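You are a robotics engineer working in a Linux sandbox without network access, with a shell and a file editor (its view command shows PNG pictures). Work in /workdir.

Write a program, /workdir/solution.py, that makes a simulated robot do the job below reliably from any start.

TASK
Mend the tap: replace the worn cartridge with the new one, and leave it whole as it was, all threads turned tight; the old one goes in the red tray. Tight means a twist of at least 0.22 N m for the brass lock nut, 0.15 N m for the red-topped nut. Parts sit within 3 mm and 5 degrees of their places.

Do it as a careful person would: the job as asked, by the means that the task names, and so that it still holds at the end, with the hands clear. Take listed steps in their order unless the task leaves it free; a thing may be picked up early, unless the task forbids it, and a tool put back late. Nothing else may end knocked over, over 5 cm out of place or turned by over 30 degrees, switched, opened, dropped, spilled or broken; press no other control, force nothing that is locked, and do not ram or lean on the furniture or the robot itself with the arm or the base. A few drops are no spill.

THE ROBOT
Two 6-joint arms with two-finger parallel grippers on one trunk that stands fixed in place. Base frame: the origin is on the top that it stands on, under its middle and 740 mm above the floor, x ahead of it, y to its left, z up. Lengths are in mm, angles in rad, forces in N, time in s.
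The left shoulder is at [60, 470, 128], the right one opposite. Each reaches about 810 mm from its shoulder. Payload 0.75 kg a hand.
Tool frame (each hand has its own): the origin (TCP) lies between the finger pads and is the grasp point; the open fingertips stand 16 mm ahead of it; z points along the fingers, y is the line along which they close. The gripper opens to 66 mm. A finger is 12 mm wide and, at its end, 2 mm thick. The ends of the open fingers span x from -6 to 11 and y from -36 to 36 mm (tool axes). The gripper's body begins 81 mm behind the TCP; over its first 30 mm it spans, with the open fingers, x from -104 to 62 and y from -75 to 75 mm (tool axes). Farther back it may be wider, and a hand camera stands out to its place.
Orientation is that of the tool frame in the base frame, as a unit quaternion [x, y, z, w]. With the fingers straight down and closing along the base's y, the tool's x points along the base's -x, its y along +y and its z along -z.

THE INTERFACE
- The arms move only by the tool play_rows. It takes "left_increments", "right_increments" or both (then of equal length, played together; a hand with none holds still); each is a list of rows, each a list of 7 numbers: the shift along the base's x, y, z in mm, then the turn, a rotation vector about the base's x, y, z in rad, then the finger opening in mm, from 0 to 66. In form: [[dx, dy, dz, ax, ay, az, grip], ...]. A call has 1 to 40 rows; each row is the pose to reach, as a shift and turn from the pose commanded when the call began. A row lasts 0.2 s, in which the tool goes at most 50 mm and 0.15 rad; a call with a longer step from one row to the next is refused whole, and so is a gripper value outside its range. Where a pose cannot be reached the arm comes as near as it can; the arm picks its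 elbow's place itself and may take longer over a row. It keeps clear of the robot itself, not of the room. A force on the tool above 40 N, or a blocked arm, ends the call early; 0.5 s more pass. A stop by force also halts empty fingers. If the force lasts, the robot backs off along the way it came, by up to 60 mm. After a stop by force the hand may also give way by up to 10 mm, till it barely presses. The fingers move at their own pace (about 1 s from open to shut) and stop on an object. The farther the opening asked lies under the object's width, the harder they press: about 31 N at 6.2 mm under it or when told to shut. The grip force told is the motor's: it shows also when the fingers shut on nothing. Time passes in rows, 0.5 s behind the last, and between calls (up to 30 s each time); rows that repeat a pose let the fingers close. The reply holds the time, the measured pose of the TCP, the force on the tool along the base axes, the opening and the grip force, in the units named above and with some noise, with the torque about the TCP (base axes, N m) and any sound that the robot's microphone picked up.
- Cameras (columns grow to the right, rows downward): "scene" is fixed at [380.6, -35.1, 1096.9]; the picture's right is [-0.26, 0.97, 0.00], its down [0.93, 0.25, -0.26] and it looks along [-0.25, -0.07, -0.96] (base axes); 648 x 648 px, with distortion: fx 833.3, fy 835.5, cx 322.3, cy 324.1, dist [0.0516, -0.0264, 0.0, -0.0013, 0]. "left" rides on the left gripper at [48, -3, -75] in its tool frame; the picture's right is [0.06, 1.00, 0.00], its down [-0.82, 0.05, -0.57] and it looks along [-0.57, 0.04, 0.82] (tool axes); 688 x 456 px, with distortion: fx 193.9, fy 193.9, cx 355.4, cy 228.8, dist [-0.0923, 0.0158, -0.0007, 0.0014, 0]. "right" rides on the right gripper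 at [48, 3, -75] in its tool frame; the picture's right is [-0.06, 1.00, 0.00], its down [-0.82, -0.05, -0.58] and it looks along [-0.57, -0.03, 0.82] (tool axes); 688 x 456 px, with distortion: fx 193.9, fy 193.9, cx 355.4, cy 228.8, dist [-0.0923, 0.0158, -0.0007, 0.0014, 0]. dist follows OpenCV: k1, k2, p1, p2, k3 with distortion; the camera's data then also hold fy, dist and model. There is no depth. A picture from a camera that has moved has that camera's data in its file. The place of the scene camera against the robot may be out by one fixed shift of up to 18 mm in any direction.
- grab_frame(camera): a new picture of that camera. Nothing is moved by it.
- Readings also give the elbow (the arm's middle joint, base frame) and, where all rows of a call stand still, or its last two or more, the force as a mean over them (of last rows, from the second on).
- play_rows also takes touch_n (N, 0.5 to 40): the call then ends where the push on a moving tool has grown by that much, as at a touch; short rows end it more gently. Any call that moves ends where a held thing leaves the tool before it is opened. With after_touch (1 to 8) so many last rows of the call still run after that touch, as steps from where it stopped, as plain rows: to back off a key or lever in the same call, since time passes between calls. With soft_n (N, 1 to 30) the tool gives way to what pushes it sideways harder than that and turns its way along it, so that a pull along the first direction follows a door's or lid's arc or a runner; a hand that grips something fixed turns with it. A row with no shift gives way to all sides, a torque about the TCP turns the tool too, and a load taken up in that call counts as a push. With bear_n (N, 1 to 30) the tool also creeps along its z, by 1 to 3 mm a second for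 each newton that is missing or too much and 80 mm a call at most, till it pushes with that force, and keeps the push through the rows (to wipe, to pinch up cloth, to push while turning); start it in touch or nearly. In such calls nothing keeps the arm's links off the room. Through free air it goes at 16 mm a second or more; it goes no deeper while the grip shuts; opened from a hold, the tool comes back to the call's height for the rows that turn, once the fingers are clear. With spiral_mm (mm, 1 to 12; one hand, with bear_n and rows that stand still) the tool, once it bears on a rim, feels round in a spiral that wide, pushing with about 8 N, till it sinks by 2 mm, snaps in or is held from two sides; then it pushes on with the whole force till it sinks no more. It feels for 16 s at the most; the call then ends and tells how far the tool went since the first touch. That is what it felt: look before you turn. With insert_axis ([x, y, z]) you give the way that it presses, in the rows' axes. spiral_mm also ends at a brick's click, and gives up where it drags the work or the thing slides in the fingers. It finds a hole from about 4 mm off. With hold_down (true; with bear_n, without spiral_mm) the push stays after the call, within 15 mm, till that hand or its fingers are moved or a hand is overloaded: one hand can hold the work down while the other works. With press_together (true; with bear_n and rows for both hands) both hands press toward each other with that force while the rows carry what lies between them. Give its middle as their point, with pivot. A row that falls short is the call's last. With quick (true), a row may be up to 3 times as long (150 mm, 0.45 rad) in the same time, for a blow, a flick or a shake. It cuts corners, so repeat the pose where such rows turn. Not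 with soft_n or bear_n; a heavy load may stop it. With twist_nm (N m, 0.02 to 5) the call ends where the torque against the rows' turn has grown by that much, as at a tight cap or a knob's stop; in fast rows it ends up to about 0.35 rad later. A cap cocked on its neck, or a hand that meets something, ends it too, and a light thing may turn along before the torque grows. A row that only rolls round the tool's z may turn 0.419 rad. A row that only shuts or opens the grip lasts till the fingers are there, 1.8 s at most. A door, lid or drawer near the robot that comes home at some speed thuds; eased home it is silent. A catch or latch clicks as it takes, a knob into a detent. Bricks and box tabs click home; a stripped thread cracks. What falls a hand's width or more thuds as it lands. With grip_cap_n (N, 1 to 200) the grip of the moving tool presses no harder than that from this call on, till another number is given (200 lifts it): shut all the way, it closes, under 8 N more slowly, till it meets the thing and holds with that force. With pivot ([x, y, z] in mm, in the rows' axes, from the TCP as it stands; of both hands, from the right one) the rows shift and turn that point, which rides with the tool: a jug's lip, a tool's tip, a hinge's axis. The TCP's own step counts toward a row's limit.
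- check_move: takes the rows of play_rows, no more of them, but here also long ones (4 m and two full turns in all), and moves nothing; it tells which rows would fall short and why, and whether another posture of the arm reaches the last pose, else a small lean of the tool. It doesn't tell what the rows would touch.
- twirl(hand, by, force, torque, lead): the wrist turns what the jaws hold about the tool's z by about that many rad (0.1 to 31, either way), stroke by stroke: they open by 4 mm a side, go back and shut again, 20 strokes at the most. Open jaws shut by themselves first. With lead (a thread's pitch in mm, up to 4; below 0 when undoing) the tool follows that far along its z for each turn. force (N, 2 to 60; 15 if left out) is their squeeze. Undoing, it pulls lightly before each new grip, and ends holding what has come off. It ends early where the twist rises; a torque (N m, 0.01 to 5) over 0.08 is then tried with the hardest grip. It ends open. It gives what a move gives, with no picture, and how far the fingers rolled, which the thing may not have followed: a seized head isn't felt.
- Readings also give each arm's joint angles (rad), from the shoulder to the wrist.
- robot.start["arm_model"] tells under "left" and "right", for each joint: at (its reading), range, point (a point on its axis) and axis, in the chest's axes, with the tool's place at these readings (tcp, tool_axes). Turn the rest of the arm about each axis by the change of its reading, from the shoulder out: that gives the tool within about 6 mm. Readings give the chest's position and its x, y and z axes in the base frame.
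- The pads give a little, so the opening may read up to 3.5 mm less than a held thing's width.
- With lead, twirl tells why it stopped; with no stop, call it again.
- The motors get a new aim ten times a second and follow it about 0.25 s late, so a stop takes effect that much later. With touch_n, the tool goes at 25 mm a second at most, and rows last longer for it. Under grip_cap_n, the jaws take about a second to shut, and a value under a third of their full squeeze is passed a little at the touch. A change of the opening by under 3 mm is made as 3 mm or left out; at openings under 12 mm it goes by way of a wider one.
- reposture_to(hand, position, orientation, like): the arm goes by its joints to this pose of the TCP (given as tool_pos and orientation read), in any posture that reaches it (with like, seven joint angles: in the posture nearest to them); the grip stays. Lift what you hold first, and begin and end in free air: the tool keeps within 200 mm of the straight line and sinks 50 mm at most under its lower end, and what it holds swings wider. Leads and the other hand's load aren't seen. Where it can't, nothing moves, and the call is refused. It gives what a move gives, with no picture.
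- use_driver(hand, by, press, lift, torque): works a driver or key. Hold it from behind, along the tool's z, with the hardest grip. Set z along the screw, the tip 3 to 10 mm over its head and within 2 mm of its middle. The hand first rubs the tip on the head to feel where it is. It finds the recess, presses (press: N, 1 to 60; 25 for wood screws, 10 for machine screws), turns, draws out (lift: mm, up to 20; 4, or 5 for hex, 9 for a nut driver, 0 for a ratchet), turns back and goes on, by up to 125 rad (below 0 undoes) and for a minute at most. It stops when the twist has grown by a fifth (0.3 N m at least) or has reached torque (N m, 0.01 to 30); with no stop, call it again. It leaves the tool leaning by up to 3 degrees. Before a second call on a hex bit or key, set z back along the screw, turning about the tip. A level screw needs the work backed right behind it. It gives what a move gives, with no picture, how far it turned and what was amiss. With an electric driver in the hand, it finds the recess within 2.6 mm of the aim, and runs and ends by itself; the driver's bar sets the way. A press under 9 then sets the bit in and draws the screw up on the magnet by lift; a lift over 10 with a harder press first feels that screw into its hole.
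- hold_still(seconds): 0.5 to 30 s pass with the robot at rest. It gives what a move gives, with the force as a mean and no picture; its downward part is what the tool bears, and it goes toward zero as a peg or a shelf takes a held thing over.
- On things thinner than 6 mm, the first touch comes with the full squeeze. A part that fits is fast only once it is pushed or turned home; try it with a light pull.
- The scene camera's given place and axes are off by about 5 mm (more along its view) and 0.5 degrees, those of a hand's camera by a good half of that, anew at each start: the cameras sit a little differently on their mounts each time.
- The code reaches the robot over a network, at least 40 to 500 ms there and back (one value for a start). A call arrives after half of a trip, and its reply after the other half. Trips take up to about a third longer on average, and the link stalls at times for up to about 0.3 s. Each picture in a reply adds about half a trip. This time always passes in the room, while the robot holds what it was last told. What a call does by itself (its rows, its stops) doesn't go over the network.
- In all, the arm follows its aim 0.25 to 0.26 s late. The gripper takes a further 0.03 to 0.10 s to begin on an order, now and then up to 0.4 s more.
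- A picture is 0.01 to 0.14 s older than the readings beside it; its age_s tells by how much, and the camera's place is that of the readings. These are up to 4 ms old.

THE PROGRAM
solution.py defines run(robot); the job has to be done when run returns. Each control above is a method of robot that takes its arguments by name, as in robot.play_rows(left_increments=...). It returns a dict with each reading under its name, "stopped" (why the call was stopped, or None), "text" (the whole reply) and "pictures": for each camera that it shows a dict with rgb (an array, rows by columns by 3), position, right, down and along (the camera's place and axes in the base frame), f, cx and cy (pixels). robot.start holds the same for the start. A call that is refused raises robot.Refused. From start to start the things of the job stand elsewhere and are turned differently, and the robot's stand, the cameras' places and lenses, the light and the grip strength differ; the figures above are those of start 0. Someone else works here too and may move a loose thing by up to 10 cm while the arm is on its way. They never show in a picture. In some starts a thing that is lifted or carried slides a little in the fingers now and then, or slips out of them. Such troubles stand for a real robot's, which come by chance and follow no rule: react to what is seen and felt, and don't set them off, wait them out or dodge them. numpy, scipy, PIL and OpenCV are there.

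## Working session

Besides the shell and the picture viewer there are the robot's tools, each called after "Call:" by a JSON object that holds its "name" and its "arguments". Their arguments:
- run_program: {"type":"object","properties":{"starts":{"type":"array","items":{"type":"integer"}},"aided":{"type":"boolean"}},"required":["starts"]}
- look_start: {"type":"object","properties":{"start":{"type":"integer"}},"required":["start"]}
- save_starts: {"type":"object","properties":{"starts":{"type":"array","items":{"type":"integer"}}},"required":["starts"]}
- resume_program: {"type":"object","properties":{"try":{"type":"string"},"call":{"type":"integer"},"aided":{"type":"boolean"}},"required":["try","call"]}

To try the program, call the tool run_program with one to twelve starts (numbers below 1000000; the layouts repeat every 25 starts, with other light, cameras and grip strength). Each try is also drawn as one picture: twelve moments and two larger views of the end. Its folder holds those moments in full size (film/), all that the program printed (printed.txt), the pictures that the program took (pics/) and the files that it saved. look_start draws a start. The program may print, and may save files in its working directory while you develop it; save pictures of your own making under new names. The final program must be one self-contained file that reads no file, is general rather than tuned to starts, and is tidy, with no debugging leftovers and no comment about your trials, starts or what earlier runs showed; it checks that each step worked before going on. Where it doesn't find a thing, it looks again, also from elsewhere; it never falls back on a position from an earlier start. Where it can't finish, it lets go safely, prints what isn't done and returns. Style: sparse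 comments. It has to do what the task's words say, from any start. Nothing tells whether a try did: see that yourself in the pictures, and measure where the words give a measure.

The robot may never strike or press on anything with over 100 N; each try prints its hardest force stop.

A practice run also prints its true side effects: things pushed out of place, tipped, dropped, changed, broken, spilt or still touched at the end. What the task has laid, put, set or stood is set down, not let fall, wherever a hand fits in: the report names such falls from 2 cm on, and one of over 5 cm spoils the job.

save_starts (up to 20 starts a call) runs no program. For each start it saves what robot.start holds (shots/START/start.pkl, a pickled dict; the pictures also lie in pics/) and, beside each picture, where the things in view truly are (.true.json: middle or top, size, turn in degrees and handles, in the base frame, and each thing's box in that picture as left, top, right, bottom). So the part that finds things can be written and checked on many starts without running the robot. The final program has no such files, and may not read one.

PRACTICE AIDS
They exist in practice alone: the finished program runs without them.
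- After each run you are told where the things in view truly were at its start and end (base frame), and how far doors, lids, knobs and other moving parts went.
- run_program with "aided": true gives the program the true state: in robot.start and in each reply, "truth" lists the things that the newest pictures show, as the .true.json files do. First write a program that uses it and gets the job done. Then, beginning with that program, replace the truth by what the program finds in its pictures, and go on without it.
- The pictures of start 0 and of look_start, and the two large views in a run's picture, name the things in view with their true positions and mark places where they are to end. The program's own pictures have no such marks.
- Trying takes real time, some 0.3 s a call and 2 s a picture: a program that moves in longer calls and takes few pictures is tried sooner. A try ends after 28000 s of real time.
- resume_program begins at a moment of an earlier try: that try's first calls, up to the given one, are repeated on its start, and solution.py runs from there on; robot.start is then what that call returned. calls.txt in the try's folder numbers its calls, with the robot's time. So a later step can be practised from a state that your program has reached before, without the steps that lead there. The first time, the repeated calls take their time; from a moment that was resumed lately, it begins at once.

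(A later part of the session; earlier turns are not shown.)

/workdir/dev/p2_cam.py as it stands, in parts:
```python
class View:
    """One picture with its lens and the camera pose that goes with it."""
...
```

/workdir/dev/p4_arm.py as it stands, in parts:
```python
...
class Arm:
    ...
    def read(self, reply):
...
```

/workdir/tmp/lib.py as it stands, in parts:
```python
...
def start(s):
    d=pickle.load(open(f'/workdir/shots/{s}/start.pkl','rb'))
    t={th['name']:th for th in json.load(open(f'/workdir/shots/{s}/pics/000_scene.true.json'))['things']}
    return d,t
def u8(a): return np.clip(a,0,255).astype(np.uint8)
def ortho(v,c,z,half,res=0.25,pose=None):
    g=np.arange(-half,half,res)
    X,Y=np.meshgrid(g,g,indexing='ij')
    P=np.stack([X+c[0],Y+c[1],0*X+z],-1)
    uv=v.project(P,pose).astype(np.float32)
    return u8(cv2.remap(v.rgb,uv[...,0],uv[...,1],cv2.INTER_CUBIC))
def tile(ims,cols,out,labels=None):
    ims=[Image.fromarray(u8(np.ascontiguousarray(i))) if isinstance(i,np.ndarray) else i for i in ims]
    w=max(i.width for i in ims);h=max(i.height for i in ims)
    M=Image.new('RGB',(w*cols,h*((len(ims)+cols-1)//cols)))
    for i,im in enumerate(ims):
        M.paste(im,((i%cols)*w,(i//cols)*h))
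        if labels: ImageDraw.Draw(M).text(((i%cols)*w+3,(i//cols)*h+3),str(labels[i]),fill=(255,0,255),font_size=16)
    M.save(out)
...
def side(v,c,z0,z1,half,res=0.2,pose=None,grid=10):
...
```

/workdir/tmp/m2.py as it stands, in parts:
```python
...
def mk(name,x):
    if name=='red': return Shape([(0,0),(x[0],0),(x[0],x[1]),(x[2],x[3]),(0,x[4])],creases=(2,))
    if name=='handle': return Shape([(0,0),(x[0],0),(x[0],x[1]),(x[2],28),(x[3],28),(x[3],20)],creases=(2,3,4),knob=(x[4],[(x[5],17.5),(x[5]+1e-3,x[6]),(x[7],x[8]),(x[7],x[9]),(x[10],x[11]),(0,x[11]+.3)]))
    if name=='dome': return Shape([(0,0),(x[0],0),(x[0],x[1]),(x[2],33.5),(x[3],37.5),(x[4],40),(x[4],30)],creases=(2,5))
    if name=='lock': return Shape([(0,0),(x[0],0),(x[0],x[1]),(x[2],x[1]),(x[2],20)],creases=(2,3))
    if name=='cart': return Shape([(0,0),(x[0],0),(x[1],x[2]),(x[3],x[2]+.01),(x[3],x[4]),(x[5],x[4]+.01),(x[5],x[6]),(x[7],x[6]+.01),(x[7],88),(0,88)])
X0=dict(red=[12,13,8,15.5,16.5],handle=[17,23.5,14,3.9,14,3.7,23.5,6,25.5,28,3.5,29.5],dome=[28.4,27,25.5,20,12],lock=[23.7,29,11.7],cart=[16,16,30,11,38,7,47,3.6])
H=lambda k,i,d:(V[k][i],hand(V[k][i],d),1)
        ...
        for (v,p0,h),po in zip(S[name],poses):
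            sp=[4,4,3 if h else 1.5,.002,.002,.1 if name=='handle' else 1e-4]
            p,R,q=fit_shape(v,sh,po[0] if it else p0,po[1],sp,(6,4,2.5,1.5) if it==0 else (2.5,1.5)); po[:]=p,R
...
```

View /workdir/tmp/a.png

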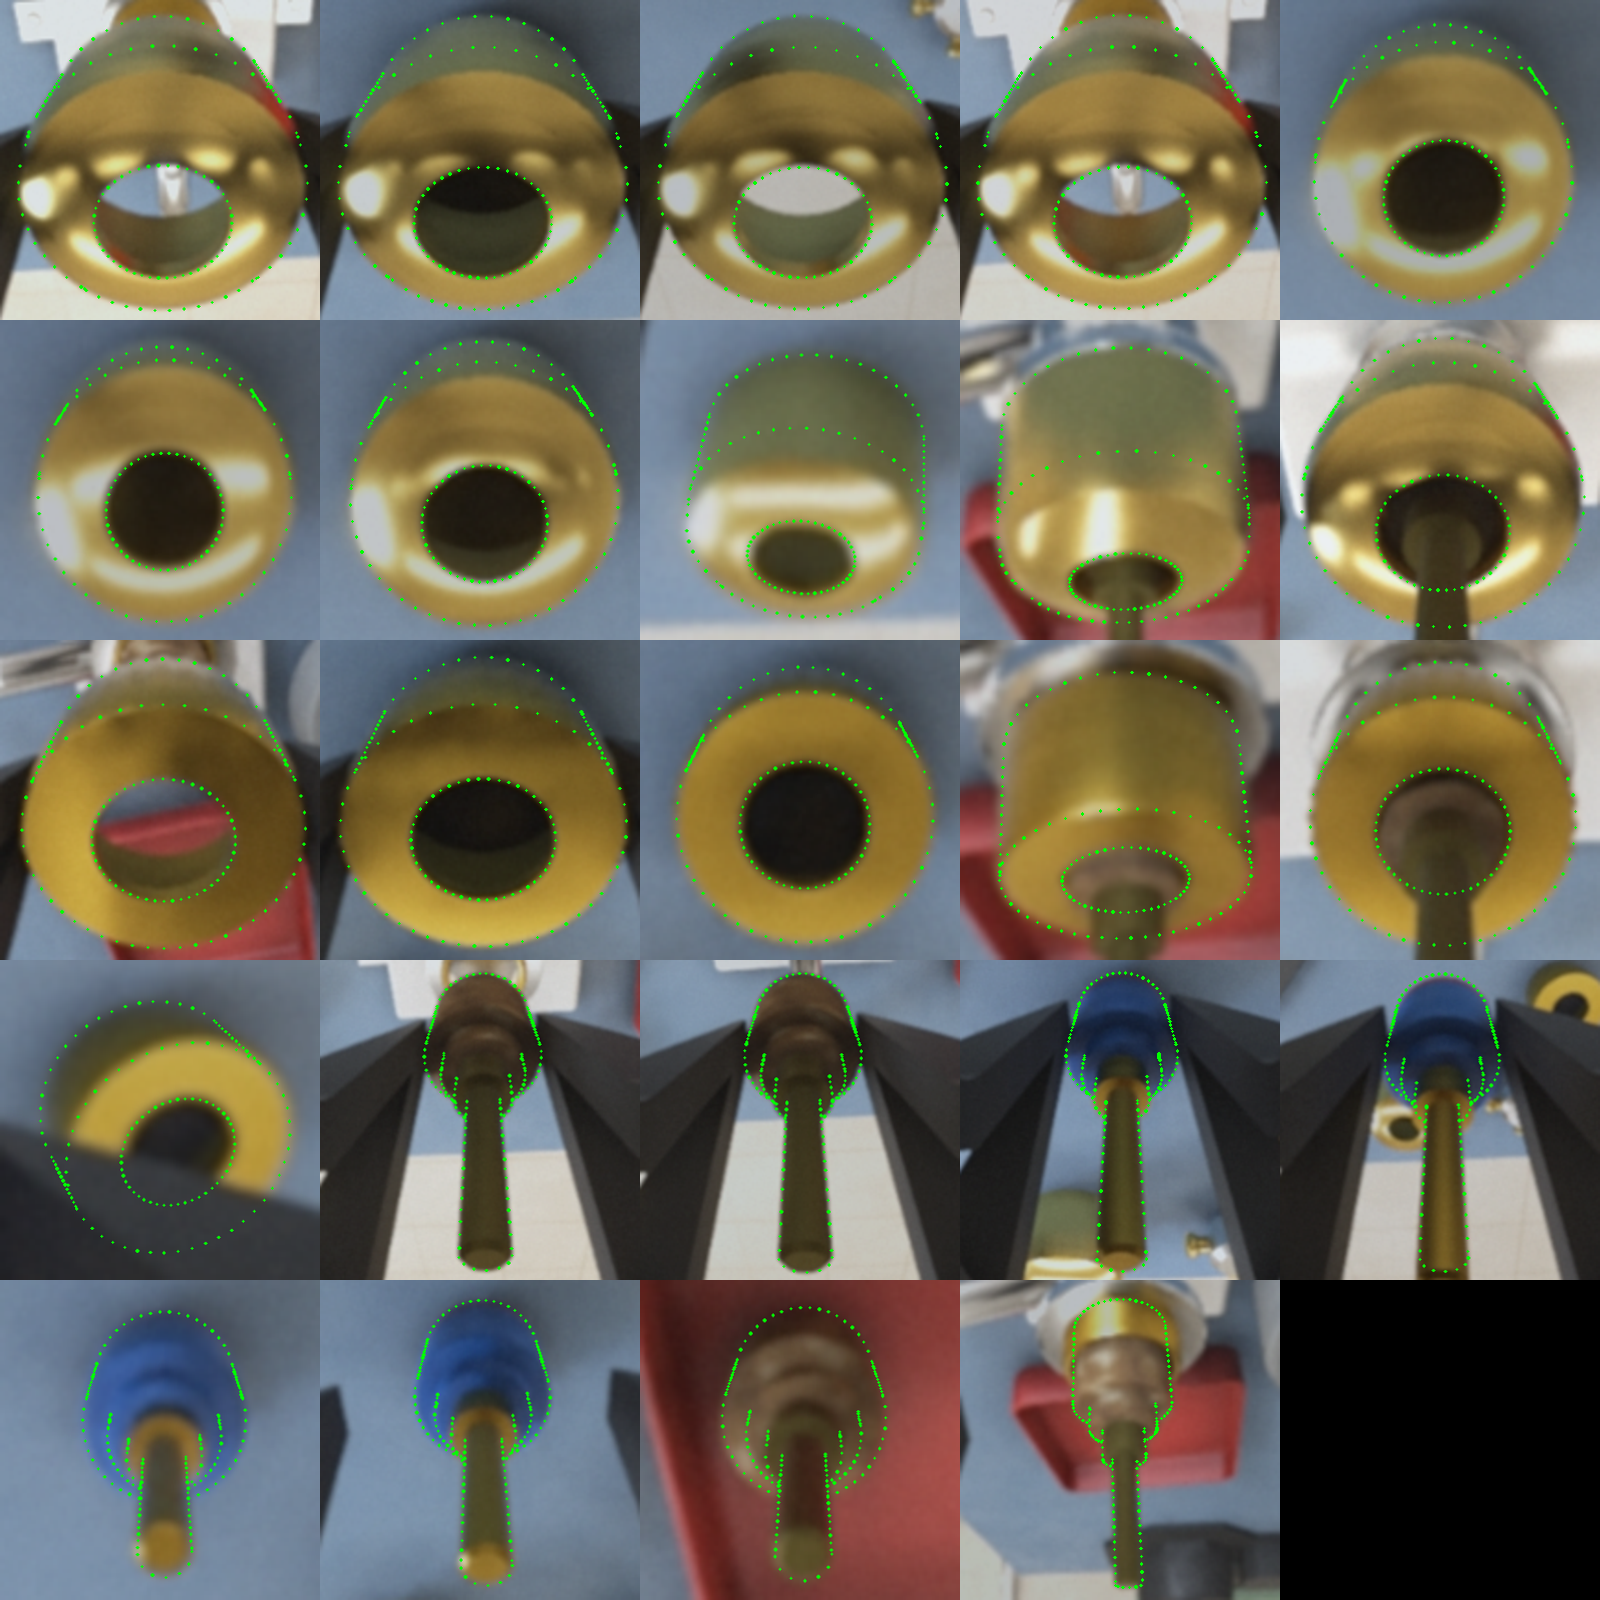

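```bash
cd /workdir && python3 - <<'E'
s=open('/workdir/tmp/m2.py').read()
s=s.replace("(x[2],33.5),(x[3],37.5),(x[4],40),(x[4],30)],creases=(2,5))","(x[2],x[3]),(x[4],x[5]),(x[4],30)],creases=(2,4))").replace("dome=[28.4,27,25.5,20,12]","dome=[28.6,35,22,39.5,12.5,42]")
open('/workdir/tmp/m2.py','w').write(s)
E
python3 tmp/m2.py dome handle red
```

```text
dome [27.98 35.22 22.43 39.76 12.34 41.92]
dome [27.91 35.39 23.16 39.47 12.33 42.  ]
dome [28.01 35.21 23.4  39.26 12.36 41.83]
dome lifted dp [0.33 0.09 0.38] rot [ 0.04  0.02 -0.  ] q 0.79 142
dome dome held dp [1.53 0.1  0.07] rot [ 0.1  -0.01 -0.  ] q 0.72 142
dome dome held dp [ 1.24 -0.13  0.31] rot [ 0.12 -0.19 -0.  ] q 0.71 142
dome dome held dp [ 1.17 -0.19  0.25] rot [ 0.12 -0.22 -0.  ] q 0.73 142
dome left dp [ 3.33  2.69 -5.87] rot [-0.    0.01 -0.  ] q 0.73 143
dome dome dp [ 2.97  2.72 -7.09] rot [-0.02 -0.02  0.  ] q 0.87 142
dome dome dp [ 3.51  2.42 -4.44] rot [-0.    0.03 -0.  ] q 0.70 143
dome new dp [ 2.91 -2.88 -4.99] rot [0.02 0.04 0.  ] q 0.84 154
dome dome dp [ 2.04  1.75 -0.59] rot [ 0.02  0.07 -0.  ] q 0.68 153
dome above dome dp [0.3  0.88 0.29] rot [ 0.01  0.12 -0.  ] q 0.61 142
handle [17.53 23.03 14.18  4.39 16.06  4.06 23.07  5.91 25.22 28.13  3.43 29.2 ]
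handle [17.54 23.04 14.19  4.38 16.8   4.14 22.3   5.93 25.18 27.89  4.16 28.72]
handle [17.58 23.16 14.2   4.37 16.85  4.11 21.84  5.99 25.31 27.79  4.63 28.57]
handle lifted dp [-0.53 -0.45  0.22] rot [-0.05  0.01 -0.01] q 0.63 183
handle handle held dp [-0.67 -0.71  0.34] rot [-0.02 -0.02  0.12] q 0.64 183
handle handle held dp [-0.72 -0.8   0.27] rot [-0.01 -0.   -0.48] q 0.66 183
handle handle held dp [-0.52 -0.52  0.14] rot [-0.02 -0.01 -0.43] q 0.63 183
handle left dp [-0.97  0.06  0.11] rot [-0.01 -0.01  0.13] q 0.69 189
handle handle dp [-1.24  0.13  0.28] rot [-0.   -0.02  0.2 ] q 0.73 184
handle handle dp [-0.48 -0.33  0.07] rot [-0.01 -0.03  0.18] q 0.72 188
handle left dp [-1.37 -3.23  0.07] rot [-0.01 -0.01 -0.01] q 0.74 187
handle dome dp [ 1.45  1.47 -0.39] rot [ 0.01 -0.02  0.29] q 0.70 200
handle new dp [ 2.1  -4.   -1.11] rot [-0.01 -0.    0.14] q 0.65 188
red [11.99 12.9   8.   15.5  16.5 ]
red [11.99 12.91  8.   15.5  16.5 ]
red [12.01 12.89  8.   15.5  16.5 ]
red lifted dp [0.55 0.12 0.21] rot [ 0.02 -0.01  0.  ] q 0.78 78
red spot dp [ 0.54 -0.16  0.58] rot [-0.   -0.03  0.  ] q 0.76 78
red red held dp [-0.19 -0.06  0.85] rot [ 0.   -0.03  0.  ] q 0.78 78
red red held dp [-0.08  0.16 -0.22] rot [ 0.03 -0.   -0.  ] q 0.67 78
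red left dp [ 0.15 -0.03  0.03] rot [-0.  0.  0.] q 0.78 79
red red dp [ 0.17  0.1  -0.44] rot [-0. -0. -0.] q 0.79 78
red red dp [ 0.33 -0.1   0.64] rot [-0. -0. -0.] q 0.86 78
red left dp [ 2.76 -1.98 -0.5 ] rot [ 0.02 -0.02 -0.  ] q 0.98 81
red dome dp [ 3.45  3.89 -0.74] rot [ 0.01  0.   -0.  ] q 0.80 81
```

View /workdir/tmp/a.png

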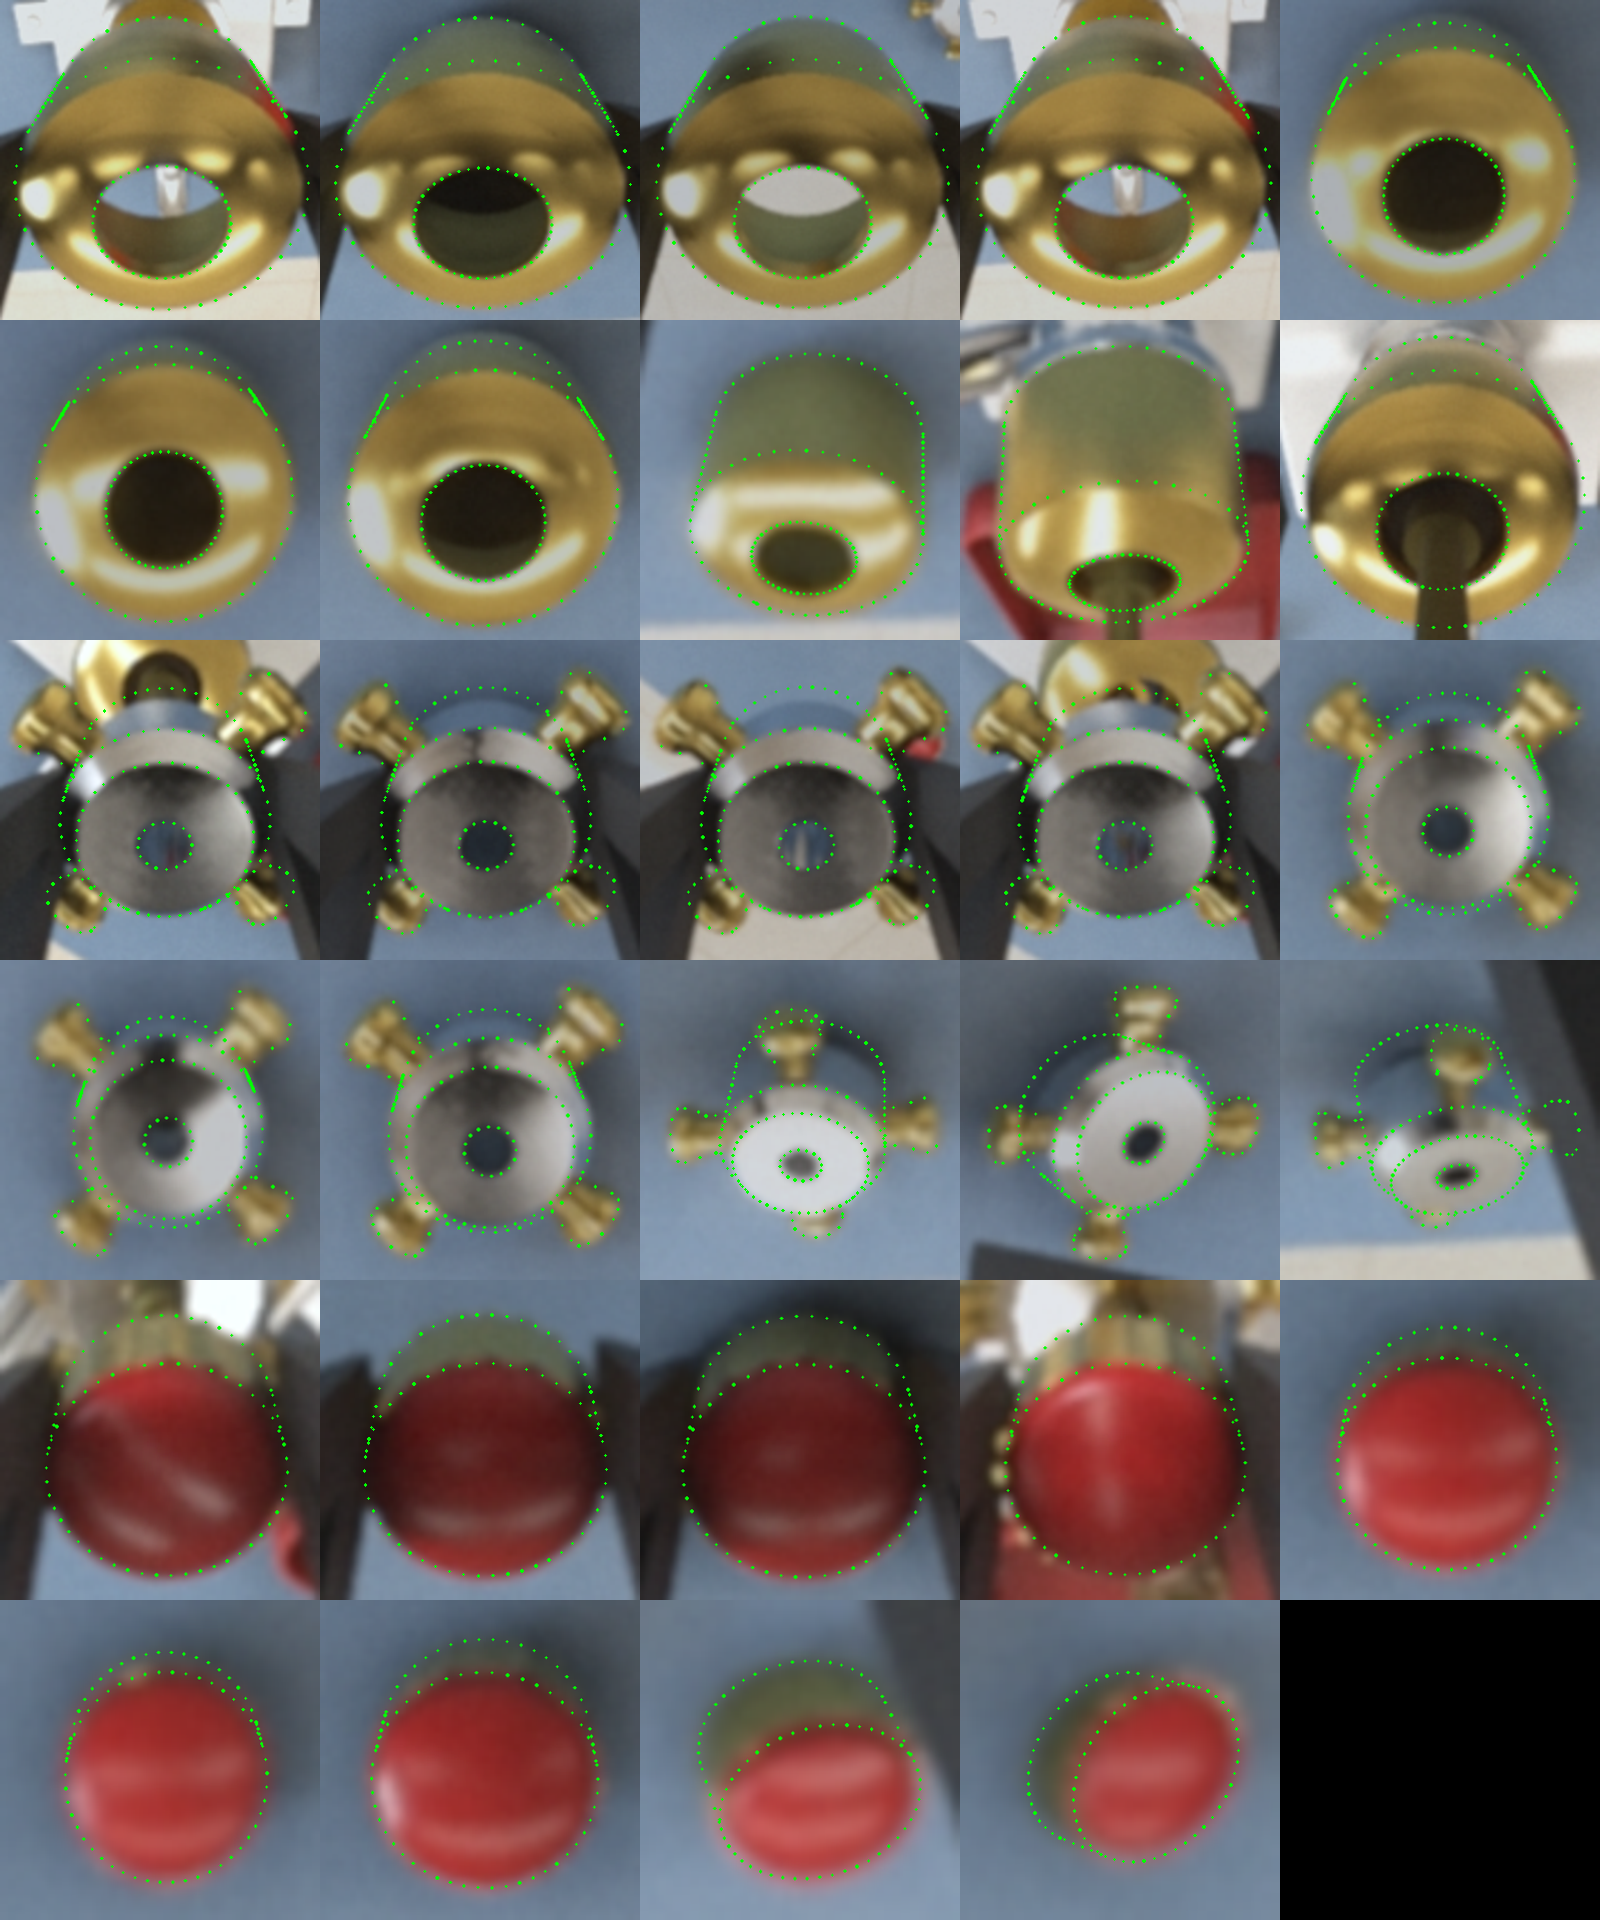

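```bash
cd /workdir && python3 - <<'E'
s=open('/workdir/tmp/m2.py').read()
s=s.replace("(x[0],0),(x[0],x[1]),(x[2],x[3]),(x[4],x[5]),(x[4],30)],creases=(2,4))","(x[0],0),(x[6],18),(x[5],x[1]),(x[2],x[3]),(x[4],x[7]),(x[4],30)],creases=(3,5))").replace("dome=[28.6,35,22,39.5,12.5,42]","dome=[28.6,34,21,38,12.2,26.3,28,40]")
s=s.replace("[(0,0),(x[0],0),(x[0],x[1]),(x[2],28)","[(0,0),(x[12],0),(x[0],x[1]),(x[2],28)").replace("handle=[17,23.5,14,3.9,14,3.7,23.5,6,25.5,28,3.5,29.5]","handle=[17.3,23,14.1,4.3,16.5,4,22.5,6,25.3,28,4,29,15]")
s=s.replace("sp=[4,4,3 if h else 1.5","sp=[4,4,1 if h else .5")
open('/workdir/tmp/m2.py','w').write(s)
E
python3 tmp/m2.py dome handle
```

```text
dome [28.06 36.56 22.65 39.47 12.27 26.53 28.35 41.64]
dome [27.95 36.7  23.94 38.82 12.25 26.49 28.28 41.77]
dome [27.91 36.77 23.32 39.19 12.25 26.47 28.21 41.82]
dome lifted dp [0.4  0.06 0.34] rot [ 0.02  0.04 -0.  ] q 0.83 146
dome dome held dp [1.55 0.07 0.1 ] rot [ 0.11 -0.07 -0.  ] q 0.88 146
dome dome held dp [ 1.52 -0.08  0.09] rot [ 0.13 -0.14 -0.  ] q 0.83 145
dome dome held dp [ 1.31 -0.15  0.19] rot [ 0.12 -0.13 -0.  ] q 0.82 145
dome left dp [ 0.92  2.75 -0.28] rot [ 0.   -0.02 -0.  ] q 0.78 147
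dome dome dp [0.64 2.81 0.02] rot [-0.01 -0.02  0.  ] q 0.79 148
dome dome dp [ 1.22  2.49 -0.1 ] rot [ 0.02 -0.03 -0.  ] q 0.84 147
dome new dp [ 1.42 -2.49 -3.59] rot [0.01 0.05 0.  ] q 0.95 151
dome dome dp [ 2.06  0.97 -0.13] rot [0.03 0.08 0.  ] q 0.76 152
dome above dome dp [0.61 0.79 0.23] rot [-0.01  0.1  -0.  ] q 0.67 146
handle [17.61 23.24 14.18  4.37 16.87  4.11 21.8   5.96 25.32 27.78  4.   28.86 15.21]
handle [17.6  23.15 14.19  4.37 16.98  4.02 21.46  5.95 25.68 27.71  4.   28.84 15.27]
handle [17.63 23.27 14.19  4.36 17.03  3.99 21.52  5.77 25.18 27.85  4.   28.83 15.36]
handle lifted dp [-0.6  -0.45  0.23] rot [-0.08  0.07 -0.11] q 0.69 183
handle handle held dp [-0.65 -0.67  0.28] rot [-0.02 -0.01 -0.01] q 0.72 181
handle handle held dp [-0.63 -0.74  0.14] rot [ 0.01 -0.02 -0.77] q 0.74 183
handle handle held dp [-0.61 -0.59  0.21] rot [-0.05  0.05 -0.51] q 0.73 181
handle left dp [-1.06  0.09  0.09] rot [-0.02  0.02  0.09] q 0.76 180
handle handle dp [-1.27  0.13  0.08] rot [-0.01 -0.    0.14] q 0.75 174
handle handle dp [-0.5  -0.19 -0.04] rot [-0.   -0.01  0.11] q 0.77 180
handle left dp [-1.27 -3.24 -0.02] rot [-0.   -0.02  0.01] q 0.77 183
handle dome dp [ 1.42  1.41 -0.24] rot [ 0.   -0.02  0.07] q 0.74 195
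handle new dp [ 0.53 -4.27 -0.24] rot [0.   0.03 0.45] q 0.65 182
```

View /workdir/tmp/a.png

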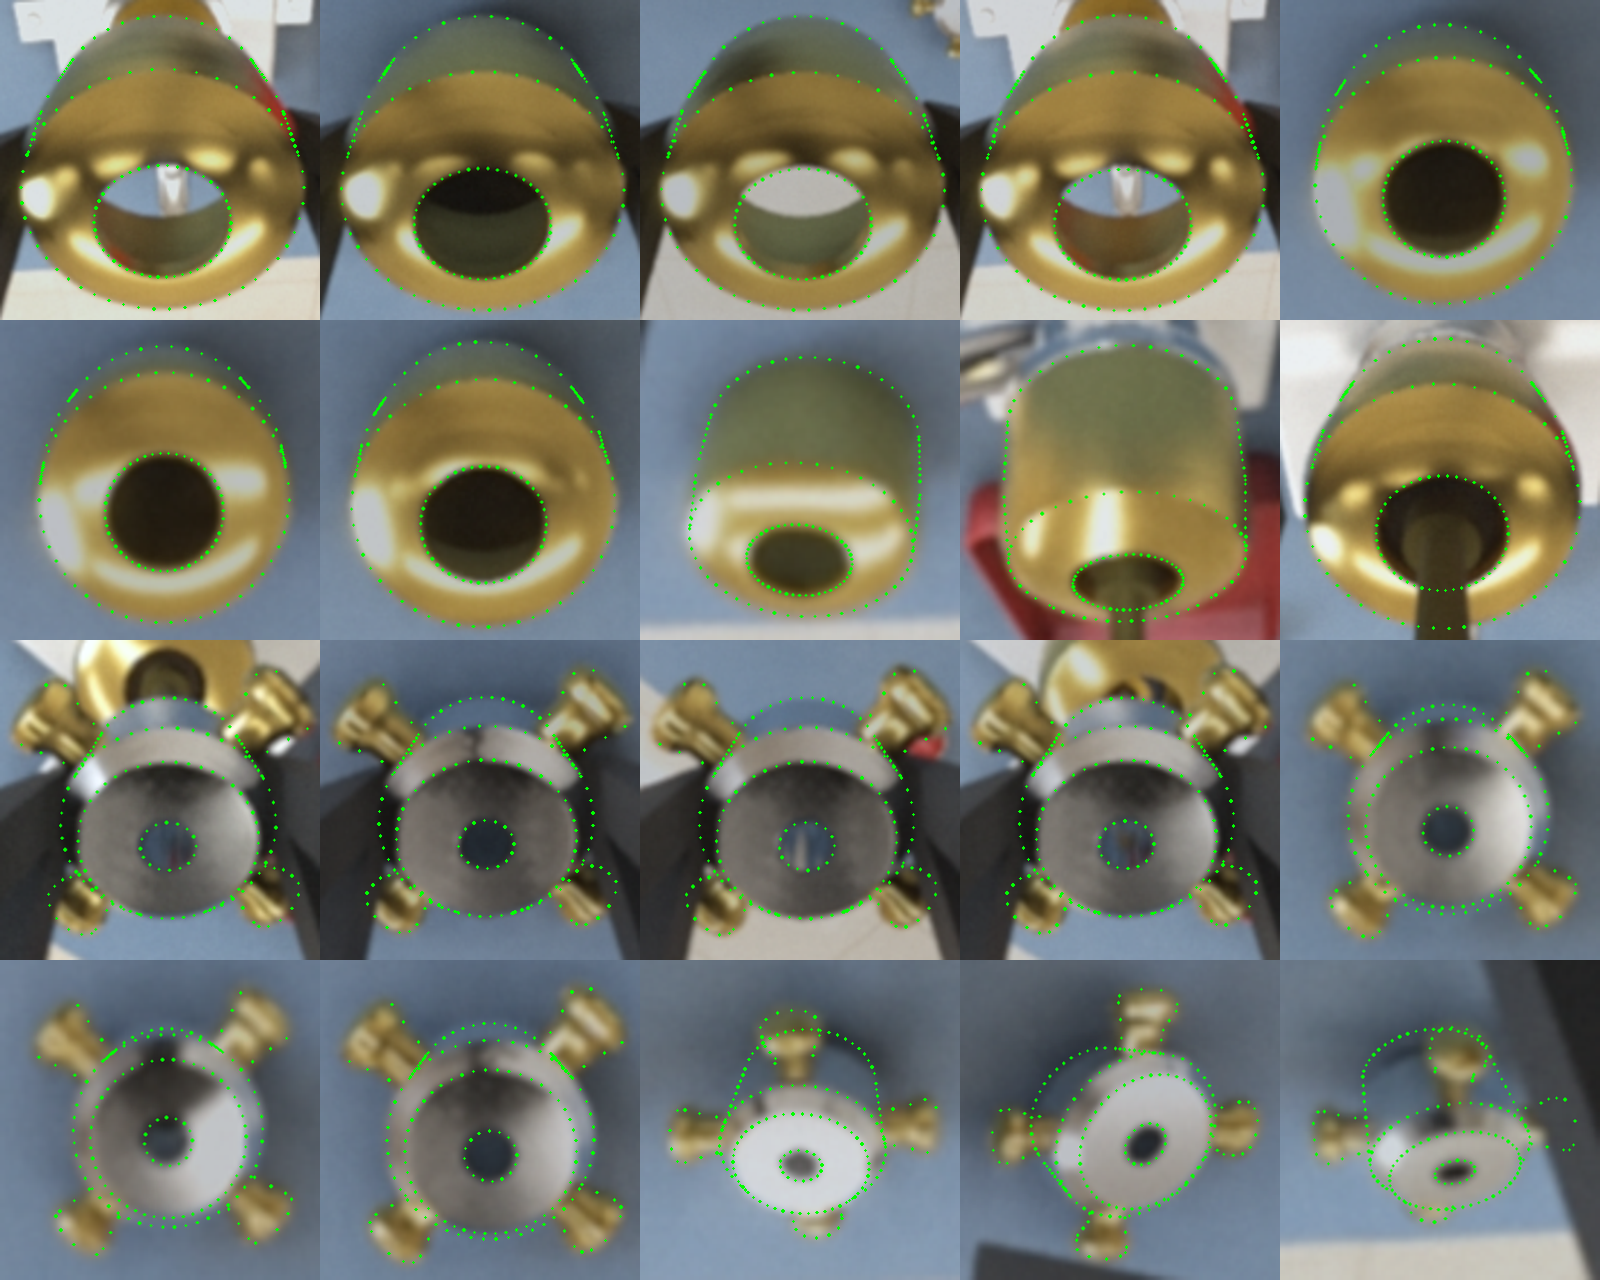

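```bash
cd /workdir && cat > tmp/h1.py <<'E'
exec(open('/workdir/tmp/lib.py').read())
ims=[]
def grid(im,half,res,step=25):
    im=Image.fromarray(u8(im.astype(float)*2)); d=ImageDraw.Draw(im)
    for a in range(-half//step*step,half+1,step):
        for b in range(-half//step*step,half+1,step):
            x,y=(a+half)/res,(b+half)/res; d.rectangle((x-1,y-1,x+1,y+1),fill=(255,0,0) if a or b else (0,255,0))
    return im
for s,h in ((4,'right'),(23,'left'),(14,'left'),(10,'right'),(9,'left'),(16,'right')):
    d,t=start(s); v=View(d['pictures']['scene']); p=np.array(d[h+'_tool_pos'])
    ims.append(grid(ortho(v,p[:2],p[2]+100,150,0.6),150,0.6))
tile(ims,3,'/workdir/tmp/a.png')
d,t=start(1); v=View(d['pictures']['scene'])
p=np.array(d['left_tool_pos'])
tile([side(v,(0,0),-20,330,90,res=0.5,grid=20),side(v,p[:2],250,600,140,res=0.5,grid=20),side(v,(60,-470),-20,330,140,res=0.5,grid=20)],3,'/workdir/tmp/z.png')
for s in (0,1,18,13,19):
    d,t=start(s); print(s,{k:(x.get('centre',x.get('top')),x.get('size')) for k,x in t.items() if 'leaf' in k or 'tray' in k})
E
python3 tmp/h1.py
```

```text
0 {'scrap tray': ([112.0, 124.0, 4.0], [134.0, 134.0])}
1 {'scrap tray': ([173.0, 219.0, 4.0], [134.0, 134.0]), 'red tray': ([173.0, 219.0, 15.0], [140.0, 140.0, 30.0])}
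18 {'scrap tray': ([112.0, 272.0, 4.0], [134.0, 134.0]), 'red tray': ([112.0, 272.0, 15.0], [140.0, 140.0, 30.0])}
13 {'scrap tray': ([198.0, 257.0, 4.0], [134.0, 134.0]), 'red tray': ([198.0, 257.0, 15.0], [140.0, 140.0, 30.0])}
19 {'scrap tray': ([181.0, 299.0, 4.0], [134.0, 134.0]), 'red tray': ([181.0, 299.0, 15.0], [140.0, 140.0, 30.0])}
```

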